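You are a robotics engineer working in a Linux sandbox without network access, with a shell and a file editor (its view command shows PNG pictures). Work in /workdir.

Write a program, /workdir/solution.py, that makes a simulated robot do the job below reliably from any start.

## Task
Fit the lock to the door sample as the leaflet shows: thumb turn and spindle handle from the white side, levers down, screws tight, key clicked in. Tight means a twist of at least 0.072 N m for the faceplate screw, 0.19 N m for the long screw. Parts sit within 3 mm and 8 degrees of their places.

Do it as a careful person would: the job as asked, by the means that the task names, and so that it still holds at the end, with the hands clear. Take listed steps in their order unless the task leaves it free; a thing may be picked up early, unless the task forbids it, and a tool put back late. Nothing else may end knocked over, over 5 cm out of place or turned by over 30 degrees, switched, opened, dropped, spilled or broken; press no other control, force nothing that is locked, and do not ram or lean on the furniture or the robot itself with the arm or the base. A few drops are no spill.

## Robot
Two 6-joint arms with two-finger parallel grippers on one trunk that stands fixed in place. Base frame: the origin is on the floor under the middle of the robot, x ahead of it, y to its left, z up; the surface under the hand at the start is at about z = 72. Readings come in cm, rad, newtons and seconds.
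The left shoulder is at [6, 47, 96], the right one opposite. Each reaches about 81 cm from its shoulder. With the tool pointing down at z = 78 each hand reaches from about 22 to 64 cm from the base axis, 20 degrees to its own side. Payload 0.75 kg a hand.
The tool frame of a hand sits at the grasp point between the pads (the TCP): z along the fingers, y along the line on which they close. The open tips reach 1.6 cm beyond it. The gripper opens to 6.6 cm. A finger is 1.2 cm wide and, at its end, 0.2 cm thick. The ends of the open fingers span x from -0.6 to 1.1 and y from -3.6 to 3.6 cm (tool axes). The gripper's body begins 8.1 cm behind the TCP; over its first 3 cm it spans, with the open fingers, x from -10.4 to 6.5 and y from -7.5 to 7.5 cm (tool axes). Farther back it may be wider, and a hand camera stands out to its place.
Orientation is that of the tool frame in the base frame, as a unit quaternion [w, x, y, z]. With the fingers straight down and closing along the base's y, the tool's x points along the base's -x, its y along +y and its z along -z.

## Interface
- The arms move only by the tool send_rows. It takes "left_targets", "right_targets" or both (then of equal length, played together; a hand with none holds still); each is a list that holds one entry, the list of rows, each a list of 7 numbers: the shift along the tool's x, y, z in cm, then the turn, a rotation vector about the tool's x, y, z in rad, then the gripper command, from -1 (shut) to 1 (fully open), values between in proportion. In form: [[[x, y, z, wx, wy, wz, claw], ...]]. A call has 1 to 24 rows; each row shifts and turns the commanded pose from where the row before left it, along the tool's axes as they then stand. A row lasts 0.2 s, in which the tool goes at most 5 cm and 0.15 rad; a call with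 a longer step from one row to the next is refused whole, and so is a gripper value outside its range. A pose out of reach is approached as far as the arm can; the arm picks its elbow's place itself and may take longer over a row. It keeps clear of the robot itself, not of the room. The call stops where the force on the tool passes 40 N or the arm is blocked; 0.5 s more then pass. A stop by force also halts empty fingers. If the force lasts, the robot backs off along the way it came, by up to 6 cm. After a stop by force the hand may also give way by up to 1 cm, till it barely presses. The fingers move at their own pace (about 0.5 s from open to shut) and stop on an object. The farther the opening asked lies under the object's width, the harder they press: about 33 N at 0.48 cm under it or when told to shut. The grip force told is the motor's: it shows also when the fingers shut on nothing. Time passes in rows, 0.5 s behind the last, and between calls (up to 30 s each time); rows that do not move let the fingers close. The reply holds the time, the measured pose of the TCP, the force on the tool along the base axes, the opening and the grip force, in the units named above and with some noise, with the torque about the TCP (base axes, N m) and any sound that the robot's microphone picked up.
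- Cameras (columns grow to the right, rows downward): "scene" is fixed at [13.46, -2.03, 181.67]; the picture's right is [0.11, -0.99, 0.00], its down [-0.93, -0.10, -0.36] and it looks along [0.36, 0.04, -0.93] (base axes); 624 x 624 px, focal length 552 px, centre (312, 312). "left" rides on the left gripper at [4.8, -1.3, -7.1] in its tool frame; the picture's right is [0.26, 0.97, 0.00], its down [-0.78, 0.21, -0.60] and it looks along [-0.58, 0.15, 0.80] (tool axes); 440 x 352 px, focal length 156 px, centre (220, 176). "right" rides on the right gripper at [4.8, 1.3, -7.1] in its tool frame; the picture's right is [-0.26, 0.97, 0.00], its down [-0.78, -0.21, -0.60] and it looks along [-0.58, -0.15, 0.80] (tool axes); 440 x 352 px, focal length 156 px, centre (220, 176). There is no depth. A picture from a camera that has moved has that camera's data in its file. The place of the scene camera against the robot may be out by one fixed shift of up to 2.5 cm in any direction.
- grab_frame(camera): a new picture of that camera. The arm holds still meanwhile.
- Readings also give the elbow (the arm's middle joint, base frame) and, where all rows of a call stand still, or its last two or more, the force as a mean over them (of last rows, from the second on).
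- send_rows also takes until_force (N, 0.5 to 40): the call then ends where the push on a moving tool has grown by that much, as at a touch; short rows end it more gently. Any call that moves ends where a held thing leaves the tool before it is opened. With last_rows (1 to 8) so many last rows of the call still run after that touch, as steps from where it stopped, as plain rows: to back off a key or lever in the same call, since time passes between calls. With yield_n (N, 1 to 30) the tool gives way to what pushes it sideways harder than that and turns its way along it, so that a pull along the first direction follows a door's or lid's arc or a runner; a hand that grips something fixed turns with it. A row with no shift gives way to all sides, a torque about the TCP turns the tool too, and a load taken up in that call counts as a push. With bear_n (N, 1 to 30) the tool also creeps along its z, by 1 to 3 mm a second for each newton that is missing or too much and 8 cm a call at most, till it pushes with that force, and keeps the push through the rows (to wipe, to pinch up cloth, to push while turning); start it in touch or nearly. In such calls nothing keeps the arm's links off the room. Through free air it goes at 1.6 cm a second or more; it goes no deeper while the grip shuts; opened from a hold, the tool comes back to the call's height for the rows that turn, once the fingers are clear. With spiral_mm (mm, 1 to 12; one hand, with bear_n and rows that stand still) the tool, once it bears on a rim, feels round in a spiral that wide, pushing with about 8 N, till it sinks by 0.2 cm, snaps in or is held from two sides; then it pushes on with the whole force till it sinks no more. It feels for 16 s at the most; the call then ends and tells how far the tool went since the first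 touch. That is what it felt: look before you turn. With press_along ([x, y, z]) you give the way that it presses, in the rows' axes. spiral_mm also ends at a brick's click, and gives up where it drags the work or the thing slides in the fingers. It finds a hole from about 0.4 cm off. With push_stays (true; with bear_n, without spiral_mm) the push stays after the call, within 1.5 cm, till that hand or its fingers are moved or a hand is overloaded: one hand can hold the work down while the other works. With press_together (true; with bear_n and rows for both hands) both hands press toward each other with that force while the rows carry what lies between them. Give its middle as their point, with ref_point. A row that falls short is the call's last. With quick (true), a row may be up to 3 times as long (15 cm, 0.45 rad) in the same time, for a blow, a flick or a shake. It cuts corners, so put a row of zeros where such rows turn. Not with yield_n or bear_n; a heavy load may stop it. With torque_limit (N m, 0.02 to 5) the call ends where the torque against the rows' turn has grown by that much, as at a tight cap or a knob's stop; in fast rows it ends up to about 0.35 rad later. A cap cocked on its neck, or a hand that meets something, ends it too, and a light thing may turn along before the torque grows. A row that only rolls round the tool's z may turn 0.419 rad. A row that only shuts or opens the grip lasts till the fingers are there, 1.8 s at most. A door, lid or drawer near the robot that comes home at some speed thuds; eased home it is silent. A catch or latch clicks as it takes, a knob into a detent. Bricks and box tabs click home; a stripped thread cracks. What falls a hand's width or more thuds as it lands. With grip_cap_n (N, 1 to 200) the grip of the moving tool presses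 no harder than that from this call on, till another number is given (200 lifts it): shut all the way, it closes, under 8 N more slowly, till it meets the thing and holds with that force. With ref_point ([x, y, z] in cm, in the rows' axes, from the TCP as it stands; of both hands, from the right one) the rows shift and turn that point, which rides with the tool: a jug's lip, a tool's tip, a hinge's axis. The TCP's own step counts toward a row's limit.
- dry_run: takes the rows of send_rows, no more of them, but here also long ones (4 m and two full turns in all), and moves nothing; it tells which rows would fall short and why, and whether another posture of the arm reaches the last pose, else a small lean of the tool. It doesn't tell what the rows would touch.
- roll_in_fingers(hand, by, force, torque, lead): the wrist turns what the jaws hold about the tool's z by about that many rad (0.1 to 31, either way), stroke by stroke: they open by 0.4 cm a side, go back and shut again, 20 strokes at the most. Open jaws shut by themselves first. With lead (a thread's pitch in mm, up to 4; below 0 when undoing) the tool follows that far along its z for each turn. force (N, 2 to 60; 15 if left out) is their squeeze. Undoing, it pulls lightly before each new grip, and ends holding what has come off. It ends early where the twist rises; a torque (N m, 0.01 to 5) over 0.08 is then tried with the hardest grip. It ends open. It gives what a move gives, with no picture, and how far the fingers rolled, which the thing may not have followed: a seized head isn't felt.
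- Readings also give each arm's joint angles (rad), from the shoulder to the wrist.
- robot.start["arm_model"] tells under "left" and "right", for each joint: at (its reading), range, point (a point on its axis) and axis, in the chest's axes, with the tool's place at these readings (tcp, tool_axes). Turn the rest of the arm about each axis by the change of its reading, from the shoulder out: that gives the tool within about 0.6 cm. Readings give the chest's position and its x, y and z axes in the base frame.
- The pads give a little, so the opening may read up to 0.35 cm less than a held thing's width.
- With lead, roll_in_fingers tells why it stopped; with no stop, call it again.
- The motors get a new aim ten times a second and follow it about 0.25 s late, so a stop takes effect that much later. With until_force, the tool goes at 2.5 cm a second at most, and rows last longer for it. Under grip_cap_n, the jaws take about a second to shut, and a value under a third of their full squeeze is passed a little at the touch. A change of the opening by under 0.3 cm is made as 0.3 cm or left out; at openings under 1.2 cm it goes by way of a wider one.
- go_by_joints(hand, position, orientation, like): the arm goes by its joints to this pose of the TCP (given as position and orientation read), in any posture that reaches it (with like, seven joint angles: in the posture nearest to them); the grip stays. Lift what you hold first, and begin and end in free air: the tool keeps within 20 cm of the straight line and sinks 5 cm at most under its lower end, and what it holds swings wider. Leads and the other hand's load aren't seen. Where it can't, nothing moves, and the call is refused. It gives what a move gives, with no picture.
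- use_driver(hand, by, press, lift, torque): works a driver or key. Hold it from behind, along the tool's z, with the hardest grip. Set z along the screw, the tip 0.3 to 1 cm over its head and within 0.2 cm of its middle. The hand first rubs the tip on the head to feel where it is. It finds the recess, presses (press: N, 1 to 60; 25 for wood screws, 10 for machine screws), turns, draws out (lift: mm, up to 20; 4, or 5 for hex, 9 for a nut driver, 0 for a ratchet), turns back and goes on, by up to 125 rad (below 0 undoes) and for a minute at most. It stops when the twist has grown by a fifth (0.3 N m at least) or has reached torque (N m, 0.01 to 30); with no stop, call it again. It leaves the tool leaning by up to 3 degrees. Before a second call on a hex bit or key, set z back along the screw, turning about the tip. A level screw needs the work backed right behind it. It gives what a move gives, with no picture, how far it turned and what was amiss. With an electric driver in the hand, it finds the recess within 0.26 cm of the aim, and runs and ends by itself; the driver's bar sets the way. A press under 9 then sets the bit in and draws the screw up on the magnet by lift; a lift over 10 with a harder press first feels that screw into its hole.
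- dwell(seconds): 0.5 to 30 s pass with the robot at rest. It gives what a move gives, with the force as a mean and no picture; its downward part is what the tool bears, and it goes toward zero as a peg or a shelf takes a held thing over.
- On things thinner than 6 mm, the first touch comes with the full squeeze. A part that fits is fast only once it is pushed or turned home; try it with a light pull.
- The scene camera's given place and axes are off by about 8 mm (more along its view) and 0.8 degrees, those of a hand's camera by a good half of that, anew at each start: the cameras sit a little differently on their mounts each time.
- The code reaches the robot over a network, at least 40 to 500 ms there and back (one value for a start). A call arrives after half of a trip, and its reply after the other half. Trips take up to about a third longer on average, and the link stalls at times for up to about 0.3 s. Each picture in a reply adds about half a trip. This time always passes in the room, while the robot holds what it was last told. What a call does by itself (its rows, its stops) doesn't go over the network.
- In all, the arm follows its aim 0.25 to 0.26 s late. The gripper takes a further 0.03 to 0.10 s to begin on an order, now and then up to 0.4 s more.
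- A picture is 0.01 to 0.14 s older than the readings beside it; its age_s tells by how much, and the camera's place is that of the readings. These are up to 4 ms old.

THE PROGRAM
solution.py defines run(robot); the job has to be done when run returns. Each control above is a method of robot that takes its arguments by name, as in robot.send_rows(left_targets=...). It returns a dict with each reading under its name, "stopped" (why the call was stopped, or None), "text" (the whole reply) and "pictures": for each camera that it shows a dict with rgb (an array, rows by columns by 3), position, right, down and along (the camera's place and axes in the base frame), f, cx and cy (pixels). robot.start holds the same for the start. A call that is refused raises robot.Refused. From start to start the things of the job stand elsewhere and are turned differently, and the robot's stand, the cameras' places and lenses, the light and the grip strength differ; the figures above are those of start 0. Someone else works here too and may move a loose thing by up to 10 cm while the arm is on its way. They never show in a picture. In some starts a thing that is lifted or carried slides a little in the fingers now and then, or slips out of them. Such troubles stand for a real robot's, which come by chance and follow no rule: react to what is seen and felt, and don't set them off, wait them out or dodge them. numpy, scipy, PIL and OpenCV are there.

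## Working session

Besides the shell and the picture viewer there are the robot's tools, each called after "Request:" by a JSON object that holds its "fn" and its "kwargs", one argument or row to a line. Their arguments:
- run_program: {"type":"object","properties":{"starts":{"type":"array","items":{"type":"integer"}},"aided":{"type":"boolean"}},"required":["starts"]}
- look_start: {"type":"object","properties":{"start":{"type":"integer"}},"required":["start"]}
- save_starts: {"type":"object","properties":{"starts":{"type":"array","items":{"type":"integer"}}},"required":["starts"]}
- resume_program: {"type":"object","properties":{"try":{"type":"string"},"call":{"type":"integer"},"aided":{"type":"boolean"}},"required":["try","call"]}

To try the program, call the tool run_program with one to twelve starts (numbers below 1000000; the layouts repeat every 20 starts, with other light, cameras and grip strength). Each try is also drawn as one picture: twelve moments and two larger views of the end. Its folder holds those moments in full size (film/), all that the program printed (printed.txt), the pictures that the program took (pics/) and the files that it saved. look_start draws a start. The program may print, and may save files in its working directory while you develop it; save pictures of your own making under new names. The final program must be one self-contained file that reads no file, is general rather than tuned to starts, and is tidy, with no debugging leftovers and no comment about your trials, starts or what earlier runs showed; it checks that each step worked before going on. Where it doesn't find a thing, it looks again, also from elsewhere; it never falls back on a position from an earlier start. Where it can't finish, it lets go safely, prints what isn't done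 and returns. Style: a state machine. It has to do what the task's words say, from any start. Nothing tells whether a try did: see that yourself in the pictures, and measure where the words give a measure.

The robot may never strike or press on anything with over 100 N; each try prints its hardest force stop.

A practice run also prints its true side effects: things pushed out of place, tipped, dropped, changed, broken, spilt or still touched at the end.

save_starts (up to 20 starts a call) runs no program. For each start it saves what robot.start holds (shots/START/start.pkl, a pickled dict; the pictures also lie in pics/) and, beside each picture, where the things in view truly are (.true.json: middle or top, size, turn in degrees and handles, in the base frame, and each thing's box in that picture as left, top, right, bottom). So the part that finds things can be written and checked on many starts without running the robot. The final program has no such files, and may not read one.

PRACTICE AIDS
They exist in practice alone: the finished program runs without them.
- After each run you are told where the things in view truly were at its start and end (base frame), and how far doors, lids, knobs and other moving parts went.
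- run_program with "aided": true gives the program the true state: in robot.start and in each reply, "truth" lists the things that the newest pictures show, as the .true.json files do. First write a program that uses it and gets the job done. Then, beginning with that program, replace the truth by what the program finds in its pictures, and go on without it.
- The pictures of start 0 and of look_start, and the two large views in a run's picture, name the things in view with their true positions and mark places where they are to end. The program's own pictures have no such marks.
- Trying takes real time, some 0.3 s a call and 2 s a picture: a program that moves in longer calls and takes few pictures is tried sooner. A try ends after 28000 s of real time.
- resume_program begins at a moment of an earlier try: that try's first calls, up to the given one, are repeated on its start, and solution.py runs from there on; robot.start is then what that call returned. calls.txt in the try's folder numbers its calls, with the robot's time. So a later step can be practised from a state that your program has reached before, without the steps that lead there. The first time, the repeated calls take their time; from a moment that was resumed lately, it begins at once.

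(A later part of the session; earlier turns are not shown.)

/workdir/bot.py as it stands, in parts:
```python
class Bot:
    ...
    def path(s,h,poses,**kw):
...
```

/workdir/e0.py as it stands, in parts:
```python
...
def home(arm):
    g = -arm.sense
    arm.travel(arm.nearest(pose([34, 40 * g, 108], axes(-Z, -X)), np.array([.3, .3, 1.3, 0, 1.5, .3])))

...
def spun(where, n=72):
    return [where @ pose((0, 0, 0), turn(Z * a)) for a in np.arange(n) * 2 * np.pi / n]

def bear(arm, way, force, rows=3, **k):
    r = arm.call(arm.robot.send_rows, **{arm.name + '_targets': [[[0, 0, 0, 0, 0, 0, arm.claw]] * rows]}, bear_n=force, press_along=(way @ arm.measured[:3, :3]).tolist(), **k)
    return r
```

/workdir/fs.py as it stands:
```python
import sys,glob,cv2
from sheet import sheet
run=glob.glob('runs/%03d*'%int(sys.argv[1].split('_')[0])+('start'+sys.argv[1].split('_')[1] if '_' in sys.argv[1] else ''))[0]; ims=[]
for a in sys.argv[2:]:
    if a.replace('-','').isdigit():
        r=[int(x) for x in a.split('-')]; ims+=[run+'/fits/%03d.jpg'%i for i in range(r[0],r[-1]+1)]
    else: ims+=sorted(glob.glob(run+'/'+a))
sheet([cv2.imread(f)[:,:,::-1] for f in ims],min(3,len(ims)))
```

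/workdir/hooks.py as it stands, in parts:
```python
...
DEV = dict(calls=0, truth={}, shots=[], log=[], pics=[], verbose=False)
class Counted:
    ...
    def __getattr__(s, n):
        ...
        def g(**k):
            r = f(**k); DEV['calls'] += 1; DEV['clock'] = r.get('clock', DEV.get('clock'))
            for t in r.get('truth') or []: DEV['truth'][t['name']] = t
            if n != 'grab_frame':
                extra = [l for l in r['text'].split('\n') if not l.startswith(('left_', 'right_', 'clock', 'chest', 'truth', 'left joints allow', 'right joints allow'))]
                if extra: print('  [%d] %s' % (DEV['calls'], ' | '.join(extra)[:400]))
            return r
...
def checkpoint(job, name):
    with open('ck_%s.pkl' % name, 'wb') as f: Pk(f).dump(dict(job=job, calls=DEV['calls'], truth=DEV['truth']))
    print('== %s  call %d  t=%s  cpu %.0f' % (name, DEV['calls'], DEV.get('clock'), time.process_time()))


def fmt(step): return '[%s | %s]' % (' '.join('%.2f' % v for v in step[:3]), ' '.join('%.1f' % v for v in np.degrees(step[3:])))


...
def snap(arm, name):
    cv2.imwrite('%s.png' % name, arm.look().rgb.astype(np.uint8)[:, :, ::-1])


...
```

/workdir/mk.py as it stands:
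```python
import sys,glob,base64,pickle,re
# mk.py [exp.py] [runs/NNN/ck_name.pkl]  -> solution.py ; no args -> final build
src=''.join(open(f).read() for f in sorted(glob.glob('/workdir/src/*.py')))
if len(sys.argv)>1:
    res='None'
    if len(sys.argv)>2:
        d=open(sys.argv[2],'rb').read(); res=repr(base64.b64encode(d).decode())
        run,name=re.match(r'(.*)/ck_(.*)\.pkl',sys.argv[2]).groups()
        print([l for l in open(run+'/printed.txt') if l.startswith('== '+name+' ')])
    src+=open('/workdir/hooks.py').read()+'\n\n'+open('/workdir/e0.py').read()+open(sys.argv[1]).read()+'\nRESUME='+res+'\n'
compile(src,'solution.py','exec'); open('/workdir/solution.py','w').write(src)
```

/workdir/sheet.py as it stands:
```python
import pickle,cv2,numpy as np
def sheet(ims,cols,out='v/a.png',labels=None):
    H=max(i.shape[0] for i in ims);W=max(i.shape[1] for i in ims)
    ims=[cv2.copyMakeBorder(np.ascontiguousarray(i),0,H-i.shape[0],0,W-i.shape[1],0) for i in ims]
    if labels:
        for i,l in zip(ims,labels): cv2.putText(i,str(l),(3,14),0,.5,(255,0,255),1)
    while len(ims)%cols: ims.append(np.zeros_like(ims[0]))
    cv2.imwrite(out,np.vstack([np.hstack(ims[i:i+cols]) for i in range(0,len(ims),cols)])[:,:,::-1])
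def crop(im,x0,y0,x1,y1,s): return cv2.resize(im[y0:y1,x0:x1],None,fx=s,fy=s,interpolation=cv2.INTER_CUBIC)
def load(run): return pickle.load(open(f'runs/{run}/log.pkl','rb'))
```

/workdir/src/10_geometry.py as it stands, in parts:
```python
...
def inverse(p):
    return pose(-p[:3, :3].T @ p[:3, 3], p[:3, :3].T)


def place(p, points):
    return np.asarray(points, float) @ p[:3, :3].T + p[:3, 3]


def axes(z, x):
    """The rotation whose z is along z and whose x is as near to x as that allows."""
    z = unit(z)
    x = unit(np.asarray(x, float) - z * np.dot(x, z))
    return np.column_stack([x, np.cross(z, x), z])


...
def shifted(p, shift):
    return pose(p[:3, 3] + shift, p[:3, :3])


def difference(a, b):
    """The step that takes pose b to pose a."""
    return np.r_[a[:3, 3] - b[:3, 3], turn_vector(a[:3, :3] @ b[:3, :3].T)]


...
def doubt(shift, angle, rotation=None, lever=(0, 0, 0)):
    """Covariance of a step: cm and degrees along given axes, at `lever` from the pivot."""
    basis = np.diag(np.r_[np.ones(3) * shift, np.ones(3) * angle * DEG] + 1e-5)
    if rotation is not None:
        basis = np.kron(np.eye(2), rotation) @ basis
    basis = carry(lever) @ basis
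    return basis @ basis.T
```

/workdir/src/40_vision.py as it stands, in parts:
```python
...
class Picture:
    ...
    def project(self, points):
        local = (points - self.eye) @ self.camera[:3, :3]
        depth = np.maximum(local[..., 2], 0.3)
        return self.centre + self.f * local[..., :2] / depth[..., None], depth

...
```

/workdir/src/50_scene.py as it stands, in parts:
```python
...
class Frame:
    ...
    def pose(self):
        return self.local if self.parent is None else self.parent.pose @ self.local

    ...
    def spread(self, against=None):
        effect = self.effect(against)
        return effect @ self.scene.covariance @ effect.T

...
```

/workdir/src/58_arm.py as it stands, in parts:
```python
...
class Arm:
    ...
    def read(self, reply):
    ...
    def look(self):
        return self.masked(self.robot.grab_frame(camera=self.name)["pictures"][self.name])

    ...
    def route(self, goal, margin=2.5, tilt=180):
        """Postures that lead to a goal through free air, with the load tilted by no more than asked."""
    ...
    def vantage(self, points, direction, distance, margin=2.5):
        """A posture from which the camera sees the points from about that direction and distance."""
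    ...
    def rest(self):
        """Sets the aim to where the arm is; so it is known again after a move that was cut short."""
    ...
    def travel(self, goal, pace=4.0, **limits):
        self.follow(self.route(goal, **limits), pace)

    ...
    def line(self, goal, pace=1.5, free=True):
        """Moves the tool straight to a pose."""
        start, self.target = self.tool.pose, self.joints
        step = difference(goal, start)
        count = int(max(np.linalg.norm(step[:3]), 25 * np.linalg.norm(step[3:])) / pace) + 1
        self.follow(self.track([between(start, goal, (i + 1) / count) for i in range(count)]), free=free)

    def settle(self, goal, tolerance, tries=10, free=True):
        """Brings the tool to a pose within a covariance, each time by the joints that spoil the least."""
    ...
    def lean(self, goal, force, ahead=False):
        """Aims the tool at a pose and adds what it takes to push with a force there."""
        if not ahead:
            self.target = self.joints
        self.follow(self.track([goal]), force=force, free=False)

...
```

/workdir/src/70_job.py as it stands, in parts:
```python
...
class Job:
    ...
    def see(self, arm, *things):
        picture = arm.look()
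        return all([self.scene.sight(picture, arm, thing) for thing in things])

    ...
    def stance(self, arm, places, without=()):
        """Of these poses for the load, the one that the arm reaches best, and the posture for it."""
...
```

Request:
{"fn": "resume_program", "kwargs": {
  "try": "020_start0",
  "call": 59
}}

```text
start 0: the program ran to its end; ended at 175 s after 22 calls; force stops 0; side effects: wj lock tools power is still touched; picture: runs/022_start0/film.png
truly, at the start (base frame, cm): mortise lock middle [51.9, 18.2, 77.5], turned -72.0 degrees; lock cylinder middle [58.0, 41.4, 74.5], turned -154.0 degrees; spindle handle middle [43.4, 37.2, 72.9], turned 12.0 degrees; socket handle middle [35.9, -19.5, 72.9], turned 26.0 degrees; door key middle [68.4, -18.6, 74.4], turned -98.0 degrees; door sample middle [52.0, 0.0, 81.2], turned -90.0 degrees; lock holder middle [51.9, 18.2, 74.0], turned -72.0 degrees; screw stand middle [49.0, -37.5, 74.2], turned -57.0 degrees; electric cross screwdriver middle [68.3, -35.5, 87.9], turned -77.0 degrees
truly, at the end (base frame, cm): mortise lock middle [51.9, 0.1, 87.7], turned -90.0 degrees; lock cylinder middle [58.0, 41.4, 74.5], turned -154.0 degrees; spindle handle middle [43.4, 37.2, 72.9], turned 12.0 degrees; socket handle middle [35.9, -19.5, 72.9], turned 26.0 degrees; door key middle [68.4, -18.6, 74.4], turned -98.0 degrees; faceplate screw middle [46.8, -34.1, 76.8], turned -57.0 degrees; faceplate screw middle [49.0, -37.5, 76.8], turned -57.0 degrees; long screw middle [51.1, -40.8, 75.4], turned -57.0 degrees; electric cross screwdriver middle [46.7, -34.2, 95.5], turned -2.0 degrees; way bar (green end pushed in: it drives in; red: o middle [46.8, -34.5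, 90.4], slid to 0.5 (shut -0.5, open 0.5); electric cross screwdriver shaft middle [46.9, -33.9, 85.1], turned to -0.0 degrees (shut 0.0, open 360.0); door sample middle [52.0, 0.0, 81.2], turned -90.0 degrees; screw stand middle [49.0, -37.5, 74.2], turned -57.0 degrees; tool block middle [68.3, -35.4, 75.5], turned -77.0 degrees; key rest middle [68.3, -18.7, 73.0], turned -98.0 degrees; lock holder middle [51.8, 18.3, 74.0], turned -72.0 degrees
truly, parts that move: way bar (green end pushed in: it drives in; red: o slides from -5 (shut) to 5 (open) mm: 5 at the start, 5 to 5 on the way, 5 at the end; electric cross screwdriver shaft turns from 0 (shut) to 360 (open) degrees: -0 at the start, -0 to -0 on the way, -0 at the end
  fit0 c62 r stand sup 0.71 ext 30 [-0.14 -0.03 0.00 | -0.0 0.0 0.0] chi 0.3
  fit1 c62 r screw sup 0.80 ext 40 [-0.00 0.02 0.02 | 0.0 -0.1 -0.1] chi 0.6
  fit2 c62 r screw sup 0.83 ext 41 [-0.01 -0.01 -0.01 | 0.0 -0.1 -0.0] chi 0.4
  fit3 c62 r screw sup 0.82 ext 48 [-0.01 -0.02 0.00 | -0.0 -0.1 -0.1] chi 0.4
  fit4 c64 r driver sup 0.70 ext 208 [0.34 -0.10 0.04 | 0.0 -0.1 -0.3] chi 1.1
  fit5 c64 r block sup 0.57 ext 23 [-0.19 -0.20 -0.01 | -0.0 0.0 0.4] chi 0.8
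[[ 0.37  0.14  0.92 -0.96]
 [ 0.05 -0.99  0.13 -0.13]
 [ 0.93 -0.   -0.37 14.01]
 [ 0.    0.    0.    1.  ]] [0.07 0.53 1.9  2.61 0.52 0.38]
  fit6 c69 r driver sup 0.73 ext 186 [-0.04 -0.10 0.06 | -0.0 -0.4 0.4] chi 2.4
  fit7 c71 r driver sup 0.53 ext 193 [0.00 -0.02 -0.00 | -0.1 -0.2 -0.1] chi 1.5
w 4.32
  fit8 c75 r driver sup 0.62 ext 123 [-0.02 -0.09 -0.10 | -0.7 -0.2 0.9] chi 1.4
[ -2.93  -9.48  -1.24   7.91   3.65 -19.52]
== driverheld  call 75  t=162.7  cpu 4
[-0.15  0.48  1.76  1.12  1.49  0.88]
  fit9 c77 r driver sup 0.74 ext 124 [-0.01 0.01 -0.01 | -0.0 -0.0 0.5] chi 0.7
  fit10 c77 r stand sup 0.74 ext 25 [0.10 0.06 0.02 | 0.1 -0.1 -0.0] chi 0.7
  fit11 c77 r screw sup 0.90 ext 20 [-0.01 -0.00 0.01 | 0.0 0.0 0.1] chi 0.3
  fit12 c77 r screw sup 0.90 ext 23 [-0.00 0.01 -0.00 | -0.0 -0.0 0.0] chi 0.2
  fit13 c77 r screw sup 0.84 ext 28 [0.00 0.02 -0.01 | -0.0 0.0 0.0] chi 0.4
  fit14 c80 l driver sup 0.82 ext 58 [0.12 -0.04 0.11 | -0.1 0.0 0.2] chi 0.9
  fit15 c80 l stand sup 0.76 ext 10 [0.00 0.05 -0.06 | 0.1 -0.0 -0.0] chi 0.5
[0.05 0.07 0.09 | 0.6 0.5 0.6]
== nearscrew  call 81  t=173.9  cpu 5
cpu 5
```

```bash
cd /workdir && python3 fs.py 22 6-9 11 14 own.png eye.png
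```

```text
(no output)
```

View /workdir/v/a.png

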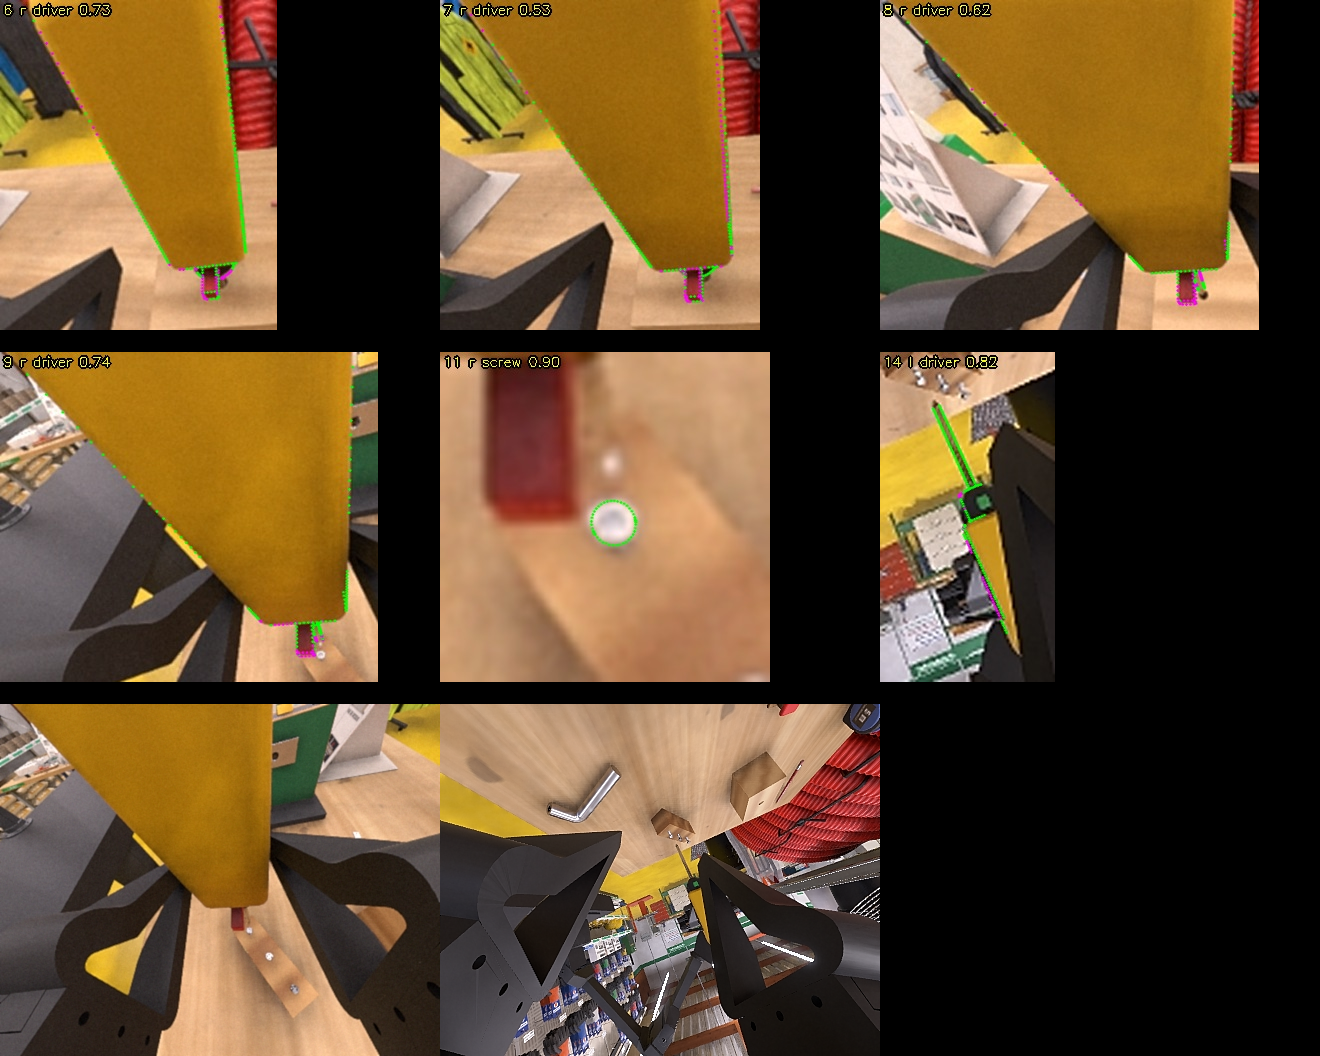

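```bash
cd /workdir && cat >> e0.py <<'EOF'

def upright(where, like):
    return pose(where[:3, 3], axes(where[:3, 2], like[:3, 0]))

def tr(name):
    t = DEV['truth'].get(name); return t and (t['centre'], {k: v for k, v in t.items() if k not in ('centre', 'name', 'size', 'foot_top_z', 'box')})
EOF
cat > e6.py <<'EOF'
def develop(job):
    arm, eye, door, driver, stand = job.right, job.left, job.door, job.driver, job.stand
    s = job.screws[0]; home(eye)
    tol = doubt([.05, .05, .2], [1.2, 1.2, 10], lever=(0, 0, 14))
    for h in (1.0, .5):
        goal = upright(s.pose @ pose((0, 0, h)), driver.pose) @ inverse(driver.local); c = DEV['calls']
        arm.line(goal); job.see(arm, driver, s)
        goal = upright(s.pose @ pose((0, 0, h)), driver.pose) @ inverse(driver.local)
        tol = doubt([.05, .05, .2], [1.2, 1.2, 10], lever=arm.tool.pose[:3, 3] - driver.pose[:3, 3])
        print(arm.settle(goal, tol), DEV['calls'] - c, fmt(difference(driver.pose, upright(s.pose, driver.pose))))
    checkpoint(job, 'overscrew')
    for f in (3, 6):
        bear(arm, -Z, f); print(fmt(difference(driver.pose, upright(s.pose, driver.pose))), arm.force, DEV['clock'])
    snap(arm, 'a1')
    arm.rest(); arm.line(shifted(arm.tool.pose, 3 * Z)); snap(arm, 'a2')
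    eye.travel(eye.vantage(place(driver.pose, [(0, 0, -2), (0, 0, 0), (0, 0, 4)]), [.1, -.9, -.4], 32)); snap(eye, 'a3')
EOF
python3 mk.py e6.py runs/022_start0/ck_nearscrew.pkl
```

```text
['== nearscrew  call 81  t=173.9  cpu 5\n']
```

Request:
{"fn": "resume_program", "kwargs": {
  "try": "022_start0",
  "call": 81
}}

```text
start 0: the program ran to its end; ended at 199 s after 18 calls; force stops 0; side effects: wj lock tools power is still touched; picture: runs/023_start0/film.png
truly, at the start (base frame, cm): mortise lock middle [51.9, 18.2, 77.5], turned -72.0 degrees; lock cylinder middle [58.0, 41.4, 74.5], turned -154.0 degrees; spindle handle middle [43.4, 37.2, 72.9], turned 12.0 degrees; socket handle middle [35.9, -19.5, 72.9], turned 26.0 degrees; door key middle [68.4, -18.6, 74.4], turned -98.0 degrees; door sample middle [52.0, 0.0, 81.2], turned -90.0 degrees; lock holder middle [51.9, 18.2, 74.0], turned -72.0 degrees; screw stand middle [49.0, -37.5, 74.2], turned -57.0 degrees; electric cross screwdriver middle [68.3, -35.5, 87.9], turned -77.0 degrees
truly, at the end (base frame, cm): mortise lock middle [51.9, 0.1, 87.7], turned -90.0 degrees; lock cylinder middle [58.0, 41.4, 74.5], turned -154.0 degrees; spindle handle middle [43.4, 37.2, 72.9], turned 12.0 degrees; socket handle middle [35.9, -19.5, 72.9], turned 26.0 degrees; door key middle [68.4, -18.6, 74.4], turned -98.0 degrees; faceplate screw middle [46.7, -34.1, 76.8], turned -57.0 degrees; faceplate screw middle [49.0, -37.5, 76.8], turned -57.0 degrees; long screw middle [51.1, -40.8, 75.4], turned -57.0 degrees; electric cross screwdriver middle [46.9, -34.5, 95.7], turned -2.0 degrees; way bar (green end pushed in: it drives in; red: o middle [46.9, -35.0, 90.7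], slid to 0.5 (shut -0.5, open 0.5); electric cross screwdriver shaft middle [47.0, -34.6, 85.3], turned to -0.0 degrees (shut 0.0, open 360.0); screw stand middle [49.0, -37.5, 74.2], turned -57.0 degrees; door sample middle [52.0, 0.0, 81.2], turned -90.0 degrees; tool block middle [68.3, -35.4, 75.5], turned -77.0 degrees; key rest middle [68.3, -18.7, 73.0], turned -98.0 degrees; lock holder middle [51.8, 18.3, 74.0], turned -72.0 degrees
truly, parts that move: way bar (green end pushed in: it drives in; red: o slides from -5 (shut) to 5 (open) mm: 5 at the start, 5 to 5 on the way, 5 at the end; electric cross screwdriver shaft turns from 0 (shut) to 360 (open) degrees: -0 at the start, -0 to -0 on the way, -0 at the end
  fit0 c85 r driver sup 0.71 ext 123 [-0.00 -0.00 -0.00 | -0.0 -0.0 0.1] chi 0.3
  fit1 c85 r screw sup 0.75 ext 16 [-0.03 -0.03 -0.01 | 0.0 0.0 0.1] chi 0.7
True 4 [0.00 0.04 1.04 | 0.4 0.3 0.0]
  fit2 c89 r driver sup 0.73 ext 123 [-0.00 0.00 -0.00 | 0.0 -0.0 0.1] chi 0.3
  fit3 c89 r screw sup 0.76 ext 16 [-0.01 -0.02 -0.01 | -0.0 0.0 0.0] chi 0.5
True 3 [0.01 0.01 0.54 | -0.0 -0.0 -0.0]
== overscrew  call 90  t=188.2  cpu 2
[0.10 0.03 0.54 | 0.1 -0.4 -0.0] [-1.2   0.12 -2.99] 189.4
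[0.42 0.16 0.13 | 0.5 -1.2 -0.0] [-1.74  0.    0.41] 190.5
cpu 2
```

```bash
cd /workdir && cat > e6.py <<'EOF'
def develop(job):
    arm, eye, door, driver, stand = job.right, job.left, job.door, job.driver, job.stand
    s = job.screws[0]
    tol = doubt([.05, .05, .1], [1.2, 1.2, 10], lever=arm.tool.pose[:3, 3] - driver.pose[:3, 3])
    at = lambda h: upright(s.pose @ pose((0, 0, h)), driver.pose) @ inverse(driver.local)
    rel = lambda: fmt(difference(driver.pose, upright(s.pose, driver.pose)))
    c = DEV['calls']; print(arm.settle(at(.15), tol), DEV['calls'] - c, rel())
    for h in (0, -.15, -.3, -.45):
        arm.lean(at(h), np.zeros(3), ahead=True); print(h, rel(), arm.force)
    for f in (2, 4, 6):
        arm.lean(at(-.45), -f * Z, ahead=True); print(f, rel(), arm.force)
    snap(arm, 'a1')
    arm.line(shifted(arm.tool.pose, 3 * Z)); print(rel()); snap(arm, 'a2')
    eye.travel(eye.vantage(place(driver.pose, [(0, 0, -2), (0, 0, 0), (0, 0, 4)]), [.1, -.9, -.4], 32)); snap(eye, 'a3')
    checkpoint(job, 'lifted')
EOF
python3 mk.py e6.py runs/023_start0/ck_overscrew.pkl
```

```text
['== overscrew  call 90  t=188.2  cpu 2\n']
```

Request:
{"fn": "resume_program", "kwargs": {
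  "try": "023_start0",
  "call": 90
}}

```text
start 0: the program ran to its end; ended at 210 s after 21 calls; force stops 0; side effects: wj lock tools power is still touched; picture: runs/024_start0/film.png
truly, at the start (base frame, cm): mortise lock middle [51.9, 18.2, 77.5], turned -72.0 degrees; lock cylinder middle [58.0, 41.4, 74.5], turned -154.0 degrees; spindle handle middle [43.4, 37.2, 72.9], turned 12.0 degrees; socket handle middle [35.9, -19.5, 72.9], turned 26.0 degrees; door key middle [68.4, -18.6, 74.4], turned -98.0 degrees; door sample middle [52.0, 0.0, 81.2], turned -90.0 degrees; lock holder middle [51.9, 18.2, 74.0], turned -72.0 degrees; screw stand middle [49.0, -37.5, 74.2], turned -57.0 degrees; electric cross screwdriver middle [68.3, -35.5, 87.9], turned -77.0 degrees
truly, at the end (base frame, cm): mortise lock middle [51.9, 0.1, 87.7], turned -90.0 degrees; lock cylinder middle [58.0, 41.4, 74.5], turned -154.0 degrees; spindle handle middle [43.4, 37.2, 72.9], turned 12.0 degrees; socket handle middle [35.9, -19.5, 72.9], turned 26.0 degrees; door key middle [68.4, -18.6, 74.4], turned -98.0 degrees; faceplate screw middle [46.7, -34.2, 76.8], turned 65.0 degrees; faceplate screw middle [49.0, -37.5, 76.8], turned -57.0 degrees; long screw middle [51.1, -40.8, 75.4], turned -57.0 degrees; electric cross screwdriver middle [46.6, -34.2, 96.0], turned 2.0 degrees; way bar (green end pushed in: it drives in; red: o middle [46.7, -34.7, 90.9], slid to 0.5 (shut -0.5, open 0.5); electric cross screwdriver shaft middle [46.8, -34.2, 85.6], turned to -663.5 degrees (shut 0.0, open 360.0); door sample middle [52.0, 0.0, 81.2], turned -90.0 degrees; screw stand middle [49.0, -37.5, 74.2], turned -57.0 degrees; tool block middle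 [68.3, -35.4, 75.5], turned -77.0 degrees; key rest middle [68.3, -18.7, 73.0], turned -98.0 degrees; lock holder middle [51.8, 18.3, 74.0], turned -72.0 degrees
truly, parts that move: way bar (green end pushed in: it drives in; red: o slides from -5 (shut) to 5 (open) mm: 5 at the start, 5 to 5 on the way, 5 at the end; electric cross screwdriver shaft turns from 0 (shut) to 360 (open) degrees: -0 at the start, -663.5 to -0 on the way, -663.5 at the end
True 9 [-0.02 -0.01 0.14 | 0.4 0.1 0.0]
0 [-0.11 0.01 0.03 | -0.0 0.2 0.0] [ 5.4 -2.  -7.4]
-0.15 [0.08 0.06 -0.04 | 0.1 -0.2 -0.0] [-6.3  1.2 -1. ]
-0.3 [0.07 0.08 -0.07 | 0.2 -0.1 -0.0] [-7.7  1.8  0.2]
-0.45 [0.11 0.07 -0.08 | 0.2 -0.2 -0.0] [-7.2 -0.2  2.8]
2 [0.14 0.09 -0.10 | -0.1 -0.1 -0.0] [-5.   1.3  3.6]
4 [0.17 0.08 -0.11 | -0.0 -0.4 -0.0] [-3.2  1.1  4.3]
6 [0.09 0.20 -0.18 | -0.0 -0.9 -0.0] [-4.   1.8  7.3]
[0.01 0.05 2.83 | -0.3 -0.7 0.0]
== lifted  call 111  t=209.6  cpu 1
cpu 1
```

```bash
cd /workdir && cat > e6.py <<'EOF'
def develop(job):
    arm, eye, door, driver, stand = job.right, job.left, job.door, job.driver, job.stand
    where, q = job.stance(arm, spun(pose((40, -4, 98)))); arm.travel(q, tilt=25)
    for i, (d, r) in enumerate((([0, -1, 0], 9), ([.3, -.8, .45], 9), ([.7, -.7, 0], 9))):
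        try:
            eye.travel(eye.vantage(place(driver.pose, [(0, 0, -.5), (0, 0, 0), (0, 0, 2)]), d, r, margin=.8), margin=1); job.see(eye, driver)
            p = eye.look(); u, v = p.project(driver.pose[:3, 3])[0].astype(int); print(np.linalg.norm(p.eye - driver.pose[:3, 3]), fmt(np.sqrt(np.diag(driver.spread(arm.tool)))))
            im = cv2.resize(p.rgb[max(v - 30, 0):v + 30, max(u - 30, 0):u + 30].astype(np.uint8), None, fx=7, fy=7, interpolation=cv2.INTER_CUBIC)
            cv2.circle(im, tuple(((p.project(driver.pose[:3, 3])[0] - [max(u - 30, 0), max(v - 30, 0)] + .5) * 7).astype(int)), 2, (255, 0, 0), -1)
            cv2.imwrite('b%d.png' % i, im[:, :, ::-1])
        except Trouble as e: print(e)
EOF
python3 mk.py e6.py runs/024_start0/ck_lifted.pkl; python3 - <<'EOF'
import pickle
L=pickle.load(open('/workdir/runs/008_start0/log.pkl','rb')); print(type(L), len(L)); print([ (x.get('tag') if isinstance(x,dict) else x[0]) for x in L])
EOF
```

```text
['== lifted  call 111  t=209.6  cpu 1\n']
<class 'dict'> 2
['l', 'p']
```

Request:
{"fn": "resume_program", "kwargs": {
  "try": "024_start0",
  "call": 111
}}

```text
start 0: the program ran to its end; ended at 228 s after 9 calls; force stops 1, the hardest at 40 N; side effects: wj lock tools power is still touched; picture: runs/025_start0/film.png
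truly, at the start (base frame, cm): mortise lock middle [51.9, 18.2, 77.5], turned -72.0 degrees; lock cylinder middle [58.0, 41.4, 74.5], turned -154.0 degrees; spindle handle middle [43.4, 37.2, 72.9], turned 12.0 degrees; socket handle middle [35.9, -19.5, 72.9], turned 26.0 degrees; door key middle [68.4, -18.6, 74.4], turned -98.0 degrees; door sample middle [52.0, 0.0, 81.2], turned -90.0 degrees; lock holder middle [51.9, 18.2, 74.0], turned -72.0 degrees; screw stand middle [49.0, -37.5, 74.2], turned -57.0 degrees; electric cross screwdriver middle [68.3, -35.5, 87.9], turned -77.0 degrees
truly, at the end (base frame, cm): mortise lock middle [51.9, 0.1, 87.7], turned -90.0 degrees; lock cylinder middle [58.0, 41.4, 74.5], turned -154.0 degrees; spindle handle middle [43.4, 37.2, 72.9], turned 12.0 degrees; socket handle middle [35.9, -19.5, 72.9], turned 26.0 degrees; door key middle [68.4, -18.6, 74.4], turned -98.0 degrees; electric cross screwdriver middle [40.5, -4.2, 114.1], turned 20.0 degrees; way bar (green end pushed in: it drives in; red: o middle [41.6, -5.4, 109.3], slid to 0.5 (shut -0.5, open 0.5); electric cross screwdriver shaft middle [42.4, -5.8, 104.0], turned to -663.5 degrees (shut 0.0, open 360.0); door sample middle [52.0, 0.0, 81.2], turned -90.0 degrees; lock holder middle [51.8, 18.3, 74.0], turned -72.0 degrees; screw stand middle [49.0, -37.5, 74.2], turned -57.0 degrees; key rest middle [68.3, -18.7, 73.0], turned -98.0 degrees
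truly, parts that move: way bar (green end pushed in: it drives in; red: o slides from -5 (shut) to 5 (open) mm: 5 at the start, 5 to 5 on the way, 5 at the end; electric cross screwdriver shaft turns from 0 (shut) to 360 (open) degrees: -0 at the start, -663.5 to -0 on the way, -663.5 at the end
  [113] stops so far: 1, the hardest at 40 N | stopped in row 7 (left hand): the force on the tool passed its limit at 40 N (the readings are from after the stop); the commanded pose is now the measured one
  [114] stops so far: 1, the hardest at 40 N
stopped in row 7 (left hand): the force on the tool passed its limit at 40 N (the readings are from after the stop); the commanded pose is now the measured one
  [115] stops so far: 1, the hardest at 40 N
  fit0 c116 l driver sup 0.67 ext 124 [0.20 0.02 0.11 | 0.4 -0.6 -0.0] chi 2.3
8.542359396903596 [0.04 0.05 0.05 | 0.2 0.2 0.3]
  [118] stops so far: 1, the hardest at 40 N
  fit1 c119 l driver sup 0.51 ext 48 [-0.04 -0.05 0.00 | -0.1 0.0 -0.0] chi 0.6
9.005136562412188 [0.04 0.05 0.05 | 0.2 0.2 0.3]
cpu 3
```

```bash
cd /workdir && cat runs/025_start0/calls.txt | tail -10; ls runs/025_start0/film; python3 fs.py 25 0-1 'b*.png'
```

```text
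111 209.7 s grab_frame
112 213.1 s send_rows
113 215.8 s send_rows
114 216.6 s go_by_joints
115 222.8 s send_rows
116 222.9 s grab_frame
117 223.5 s grab_frame
118 227.2 s send_rows
119 227.3 s grab_frame
120 227.6 s grab_frame
00_187s.png
01_187s.png
02_197s.png
03_197s.png
04_197s.png
05_210s.png
06_210s.png
07_223s.png
08_223s.png
09_223s.png
10_228s.png
11_228s.png
```

View /workdir/runs/025_start0/film.png

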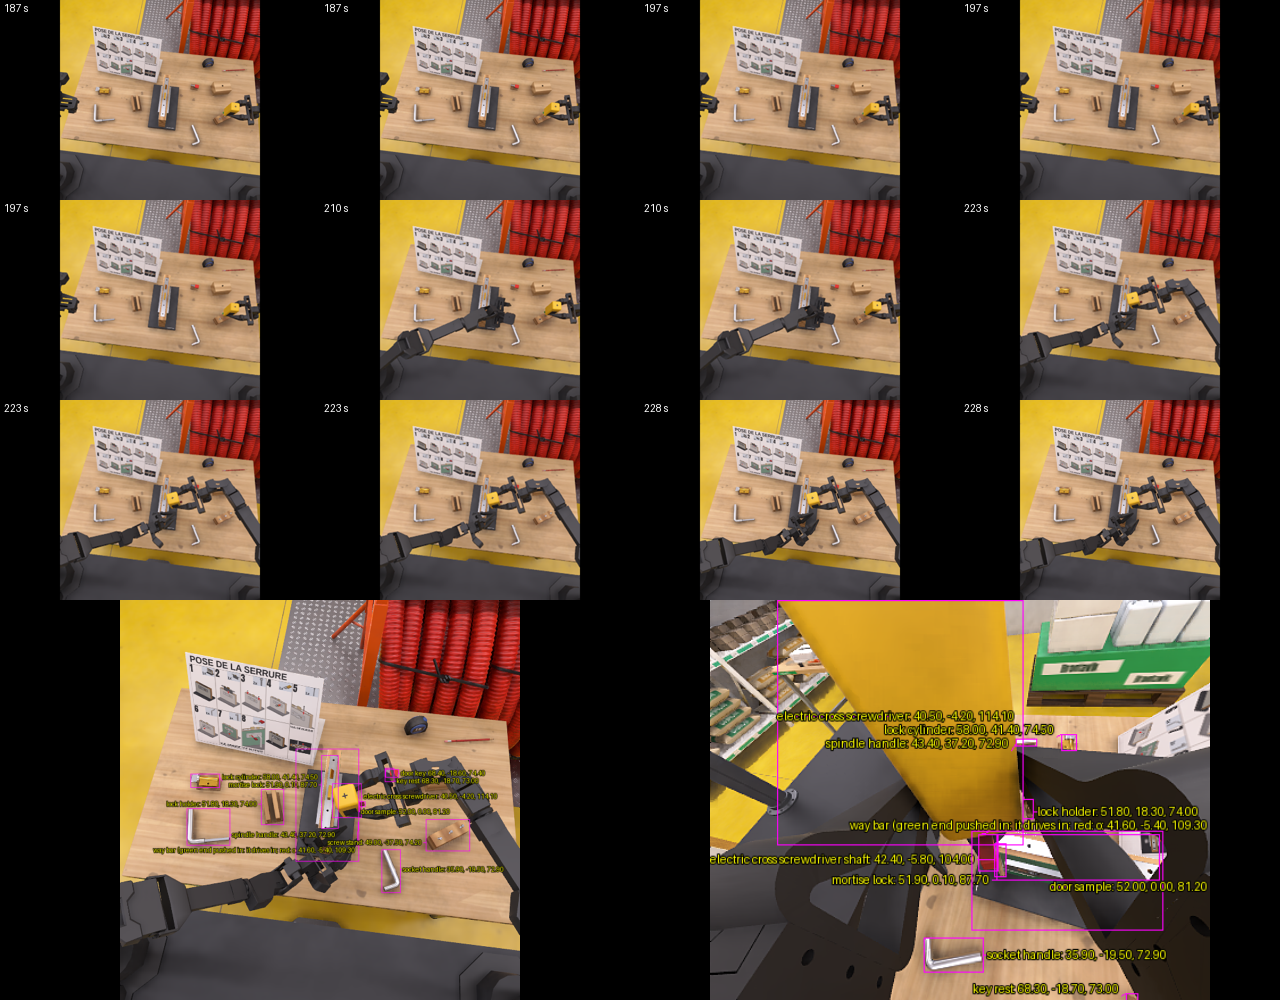

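View /workdir/v/a.png

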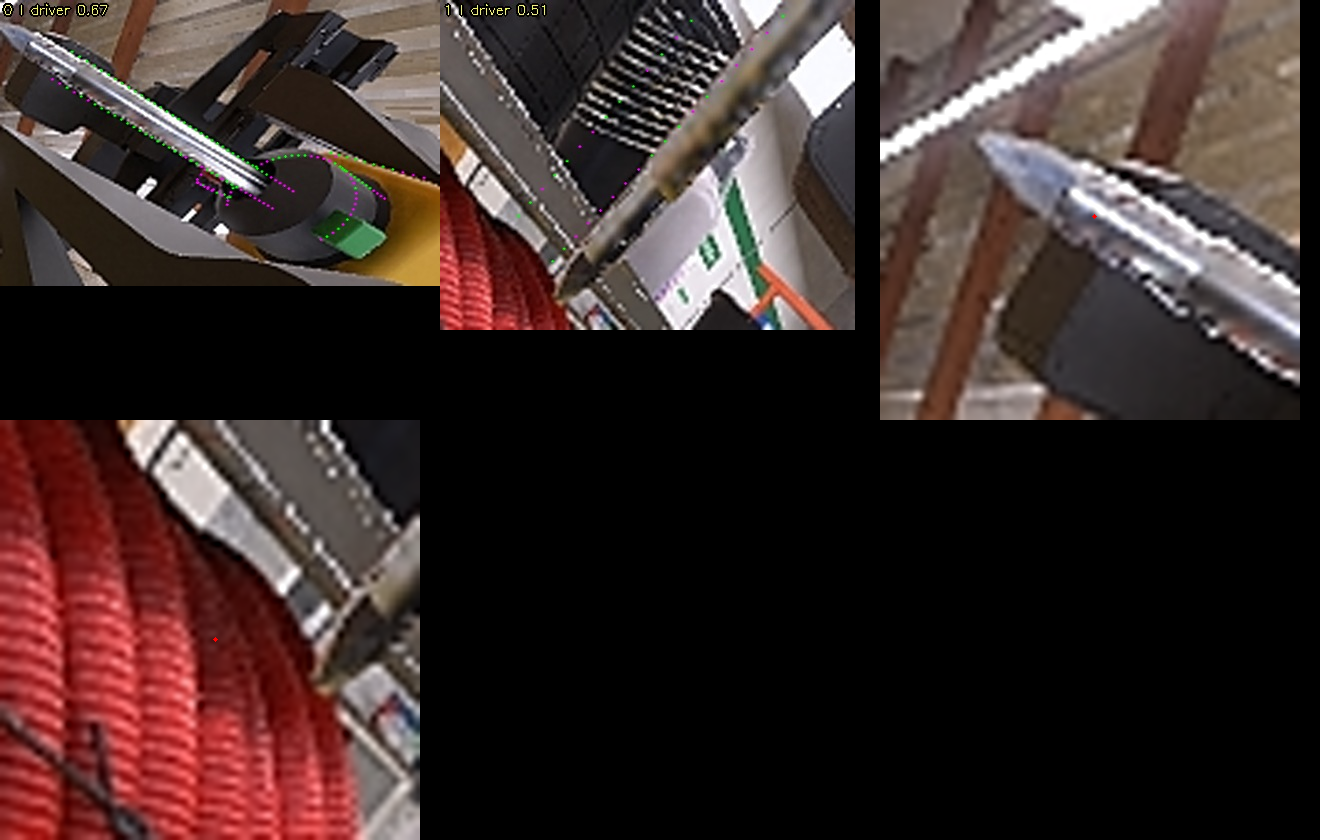

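```bash
cd /workdir
python3 - <<'EOF'
p='/workdir/hooks.py'; s=open(p).read()
s=s.replace("for t in r.get('truth') or []: DEV['truth'][t['name']] = t\n            if n !=","for t in r.get('truth') or []: DEV['truth'][t['name']] = t\n            if r.get('truth'): DEV['last'] = r['truth']\n            if n !=")
s=s.replace("'chest', 'truth',","'chest', 'truth', 'stops so far',")
open(p,'w').write(s)
EOF
cat >> e0.py <<'EOF'

def peek(arm, *words):
    arm.look(); return ' '.join('%s%s%s' % (t['name'][-6:], t['centre'], [v for k, v in t.items() if k not in ('centre', 'name', 'size', 'foot_top_z', 'box')]) for t in DEV['last'] if any(w in t['name'] for w in words))
EOF
cat > e6.py <<'EOF'
def develop(job):
    arm, eye, door, driver, stand = job.right, job.left, job.door, job.driver, job.stand
    s = job.screws[0]
    tol = doubt([.05, .05, .1], [1.2, 1.2, 10], lever=arm.tool.pose[:3, 3] - driver.pose[:3, 3])
    at = lambda h: upright(s.pose @ pose((0, 0, h)), driver.pose) @ inverse(driver.local)
    rel = lambda: fmt(difference(driver.pose, upright(s.pose, driver.pose)))
    def show(tag):
        arm.look(); L = DEV['last']; sc = [t for t in L if t['name'] == 'faceplate screw' and t['centre'][1] > -36]; sh = [t for t in L if 'shaft' in t['name']]
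        print(tag, rel(), arm.force, [(t['centre'], t['yaw'], t['tilt']) for t in sc], [(t['centre'], [v for k, v in t.items() if k not in ('centre', 'name', 'size', 'foot_top_z', 'box')][:3]) for t in sh])
    c = DEV['calls']; print(arm.settle(at(.15), tol), DEV['calls'] - c, rel()); show('')
    for h in (-.1, -.3, -.3):
        arm.lean(at(h), np.zeros(3)); show(h)
    for f in (2, 4, 6, 7, 8, 9, 4, 0):
        arm.lean(at(-.3), -f * Z, ahead=True); show(f)
    for h in (0, .15, .3, .5, .8, 1.2, 2):
        arm.settle(at(h), tol, tries=2); show(h)
    print([t for t in DEV['last'] if 'shaft' in t['name'] or 'screw' == t['name'][-5:]][:2])
EOF
python3 mk.py e6.py runs/023_start0/ck_overscrew.pkl
```

```text
['== overscrew  call 90  t=188.2  cpu 2\n']
```

Request:
{"fn": "resume_program", "kwargs": {
  "try": "023_start0",
  "call": 90,
  "aided": true
}}

```text
start 0: the program ran to its end; ended at 222 s after 52 calls; force stops 0; side effects: wj lock tools power is still touched; picture: runs/026_start0/film.png
truly, at the start (base frame, cm): mortise lock middle [51.9, 18.2, 77.5], turned -72.0 degrees; lock cylinder middle [58.0, 41.4, 74.5], turned -154.0 degrees; spindle handle middle [43.4, 37.2, 72.9], turned 12.0 degrees; socket handle middle [35.9, -19.5, 72.9], turned 26.0 degrees; door key middle [68.4, -18.6, 74.4], turned -98.0 degrees; door sample middle [52.0, 0.0, 81.2], turned -90.0 degrees; lock holder middle [51.9, 18.2, 74.0], turned -72.0 degrees; screw stand middle [49.0, -37.5, 74.2], turned -57.0 degrees; electric cross screwdriver middle [68.3, -35.5, 87.9], turned -77.0 degrees
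truly, at the end (base frame, cm): mortise lock middle [51.9, 0.1, 87.7], turned -90.0 degrees; lock cylinder middle [58.0, 41.4, 74.5], turned -154.0 degrees; spindle handle middle [43.4, 37.2, 72.9], turned 12.0 degrees; socket handle middle [35.9, -19.5, 72.9], turned 26.0 degrees; door key middle [68.4, -18.6, 74.4], turned -98.0 degrees; faceplate screw middle [46.8, -34.2, 76.8], turned -161.0 degrees; faceplate screw middle [49.0, -37.5, 76.8], turned -57.0 degrees; long screw middle [51.1, -40.8, 75.4], turned -57.0 degrees; electric cross screwdriver middle [46.6, -34.3, 95.1], turned 3.0 degrees; way bar (green end pushed in: it drives in; red: o middle [46.7, -34.7, 90.1], slid to 0.5 (shut -0.5, open 0.5); electric cross screwdriver shaft middle [46.7, -34.2, 84.7], turned to -2327.7 degrees (shut 0.0, open 360.0); screw stand middle [49.0, -37.5, 74.2], turned -57.0 degrees; tool block middle [68.3, -35.4, 75.5], turned -77.0 degrees; key rest middle [68.3, -18.7, 73.0], turned -98.0 degrees; door sample middle [52.0, 0.0, 81.2], turned -90.0 degrees; cylinder rest middle [58.5, 40.4, 73.0], turned -87.0 degrees
truly, parts that move: way bar (green end pushed in: it drives in; red: o slides from -5 (shut) to 5 (open) mm: 5 at the start, 5 to 5 on the way, 5 at the end; electric cross screwdriver shaft turns from 0 (shut) to 360 (open) degrees: -0 at the start, -2327.7 to -0 on the way, -2327.7 at the end
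 -34.3, 77.8]])]
2 [0.08 0.03 -0.07 | 0.1 -0.3 -0.0] [ 6.  -1.7 -2.6] [] [([46.9, -34.3, 82.7], ['turns', [-0.01, 0.0, 1.0], [46.9, -34.3, 77.8]])]
4 [0.06 0.03 -0.09 | -0.1 -0.4 0.0] [-6.2  1.5  6. ] [] [([46.9, -34.3, 82.7], ['turns', [-0.01, 0.01, 1.0], [46.9, -34.3, 77.8]])]
6 [-0.16 0.15 -0.16 | -0.1 0.1 -0.0] [-5.3  1.9  8.1] [([46.7, -34.1, 76.8], 27.0, 7)] [([46.7, -34.0, 82.6], ['turns', [0.0, -0.01, 1.0], [46.7, -34.0, 77.7]])]
7 [-0.07 -0.03 -0.16 | -0.3 -0.1 0.0] [-6.1  0.6  8.9] [] [([46.7, -34.2, 82.6], ['turns', [0.0, -0.01, 1.0], [46.7, -34.1, 77.7]])]
8 [-0.00 -0.12 -0.16 | -0.4 -0.3 0.0] [-4.5  0.3 10.4] [] [([46.7, -34.3, 82.6], ['turns', [0.0, 0.0, 1.0], [46.8, -34.2, 77.7]])]
9 [-0.00 -0.14 -0.17 | -0.5 -0.6 0.0] [-5.5  0.9 11.1] [] [([46.7, -34.3, 82.6], ['turns', [-0.01, 0.0, 1.0], [46.8, -34.3, 77.7]])]
4 [-0.00 -0.04 -0.15 | -0.3 -0.2 0.0] [-6.2  2.1  4.2] [] [([46.8, -34.3, 82.6], ['turns', [0.0, -0.01, 1.0], [46.8, -34.2, 77.7]])]
0 [-0.02 -0.06 -0.14 | -0.3 -0.0 -0.0] [-6.8  0.3 -0.3] [] [([46.8, -34.3, 82.6], ['turns', [0.0, 0.0, 1.0], [46.8, -34.2, 77.7]])]
0 [-0.02 0.02 -0.03 | -0.3 0.1 -0.0] [ 3.9 -0.9 -8.1] [] [([46.7, -34.2, 82.7], ['turns', [0.0, 0.0, 1.0], [46.7, -34.2, 77.8]])]
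0.15 [0.02 -0.04 0.23 | -0.4 -0.1 0.0] [ 5.8 -1.3 -7.1] [([46.8, -34.2, 76.8], -161.0, 0)] [([46.8, -34.2, 83.0], ['turns', [0.0, 0.0, 1.0], [46.8, -34.2, 78.1]])]
0.3 [0.02 -0.04 0.22 | -0.4 -0.0 -0.0] [ 2.6  0.5 -5.8] [([46.8, -34.2, 76.8], -161.0, 0)] [([46.8, -34.2, 83.0], ['turns', [0.0, 0.0, 1.0], [46.8, -34.2, 78.1]])]
0.5 [0.09 0.01 0.61 | -0.3 -0.2 0.0] [ 3.2 -0.1 -4.8] [([46.8, -34.2, 76.8], -161.0, 0)] [([46.9, -34.2, 83.4], ['turns', [0.0, 0.0, 1.0], [46.9, -34.2, 78.4]])]
0.8 [0.10 -0.02 0.81 | -0.4 -0.0 -0.0] [ 4.8 -0.4 -8.9] [([46.8, -34.2, 76.8], -161.0, 0)] [([46.9, -34.2, 83.6], ['turns', [0.0, 0.0, 1.0], [46.9, -34.2, 78.7]])]
1.2 [0.08 -0.01 1.13 | -0.7 0.1 -0.0] [ 4.  -0.9 -6.2] [([46.8, -34.2, 76.8], -161.0, 0)] [([46.9, -34.2, 83.9], ['turns', [0.0, 0.0, 1.0], [46.9, -34.2, 79.0]])]
2 [-0.01 0.04 2.01 | 0.0 -0.6 -0.0] [ 3.   0.  -5.1] [([46.8, -34.2, 76.8], -161.0, 0)] [([46.7, -34.2, 84.7], ['turns', [-0.01, -0.01, 1.0], [46.8, -34.2, 79.8]])]
[{'name': 'faceplate screw', 'centre': [46.8, -34.2, 76.8], 'size': [0.9, 0.9, 2.4], 'yaw': -161.0, 'tilt': 0, 'foot_top_z': [75.6, 78.0]}, {'name': 'faceplate screw', 'centre': [49.0, -37.5, 76.8], 'size': [0.9, 0.9, 2.4], 'yaw': -57.0, 'tilt': 0, 'foot_top_z': [75.6, 78.0]}]
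cpu 1
```

```bash
cd /workdir && head -5 runs/026_start0/printed.txt | cut -c1-250; python3 - <<'EOF'
import pickle,sys
sys.path.insert(0,'/workdir')
from dev import *
L=pickle.load(open('/workdir/runs/008_start0/log.pkl','rb'))
print(type(L['l']),type(L['p']),len(L['p']))
for x in L['p'][:60]:
    print({k:(v if k in('tag',) else '') for k,v in x.items()} if isinstance(x,dict) else x[0],end='; ')
EOF
```

```text
True 9 [-0.02 -0.01 0.14 | 0.4 0.1 0.0]
 [-0.02 -0.01 0.14 | 0.4 0.1 0.0] [-2.   0.2 -3.5] [] [([46.8, -34.4, 82.9], ['turns', [0.0, 0.0, 1.0], [46.8, -34.4, 78.0]])]
-0.1 [0.04 0.03 -0.02 | 0.0 -0.3 -0.0] [ 0.1  0.6 -0.9] [] [([46.9, -34.3, 82.7], ['turns', [-0.01, 0.0, 1.0], [46.9, -34.3, 77.8]])]
-0.3 [0.04 0.03 -0.07 | 0.0 -0.1 -0.0] [-5.8  1.3  0.8] [] [([46.9, -34.3, 82.7], ['turns', [-0.01, 0.0, 1.0], [46.9, -34.3, 77.8]])]
-0.3 [0.07 0.04 -0.07 | 0.1 -0.2 -0.0] [-5.7  1.7  2. ] [] [([46.9, -34.3, 82.7], ['turns', [-0.01, 0.0, 1.0], [46.9, -34.3, 77.8]])]Traceback (most recent call last):
  File "<stdin>", line 5, in <module>
KeyError: 'l'
```

```bash
cd /workdir && python3 - <<'EOF'
p='e6.py'; s=open(p).read()
s=s.replace("at = lambda h: upright(s.pose @ pose((0, 0, h)), driver.pose)","at = lambda h: upright(shifted(s.pose @ pose((0, 0, h)), [-.05, .17, 0]), driver.pose)")
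s=s.replace("for f in (2, 4, 6, 7, 8, 9, 4, 0):","for f in (2, 3, 3, 0):").replace("(0, .15, .3, .5, .8, 1.2, 2)","(0, .2, .5, 1.2)")
s=s.replace("[v for k, v in t.items() if k not in ('centre', 'name', 'size', 'foot_top_z', 'box')][:3]","[v for k, v in t.items() if k not in ('centre', 'name', 'size', 'foot_top_z', 'box')][2:5]")
s=s.replace("    print([t for t in DEV['last'] if 'shaft' in t['name'] or 'screw' == t['name'][-5:]][:2])\n","")
open(p,'w').write(s)
EOF
python3 mk.py e6.py runs/023_start0/ck_overscrew.pkl; python3 - <<'EOF'
import cv2,glob
im=cv2.imread('/workdir/start0/pics/000_scene.png'); print(glob.glob('/workdir/runs/00[3-8]*/pics/*')[:5], glob.glob('/workdir/v/*'))
EOF
```

```text
['== overscrew  call 90  t=188.2  cpu 2\n']
['/workdir/runs/008_start0/pics/088_left.png', '/workdir/runs/008_start0/pics/007_left.json', '/workdir/runs/008_start0/pics/083_left.json', '/workdir/runs/008_start0/pics/032_left.json', '/workdir/runs/008_start0/pics/014_right.json'] ['/workdir/v/door.pkl', '/workdir/v/m2.png', '/workdir/v/m0.png', '/workdir/v/cal.pkl', '/workdir/v/a.png', '/workdir/v/m4.png', '/workdir/v/m1.png', '/workdir/v/fing.pkl', '/workdir/v/m3.png', '/workdir/v/b.png']
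```

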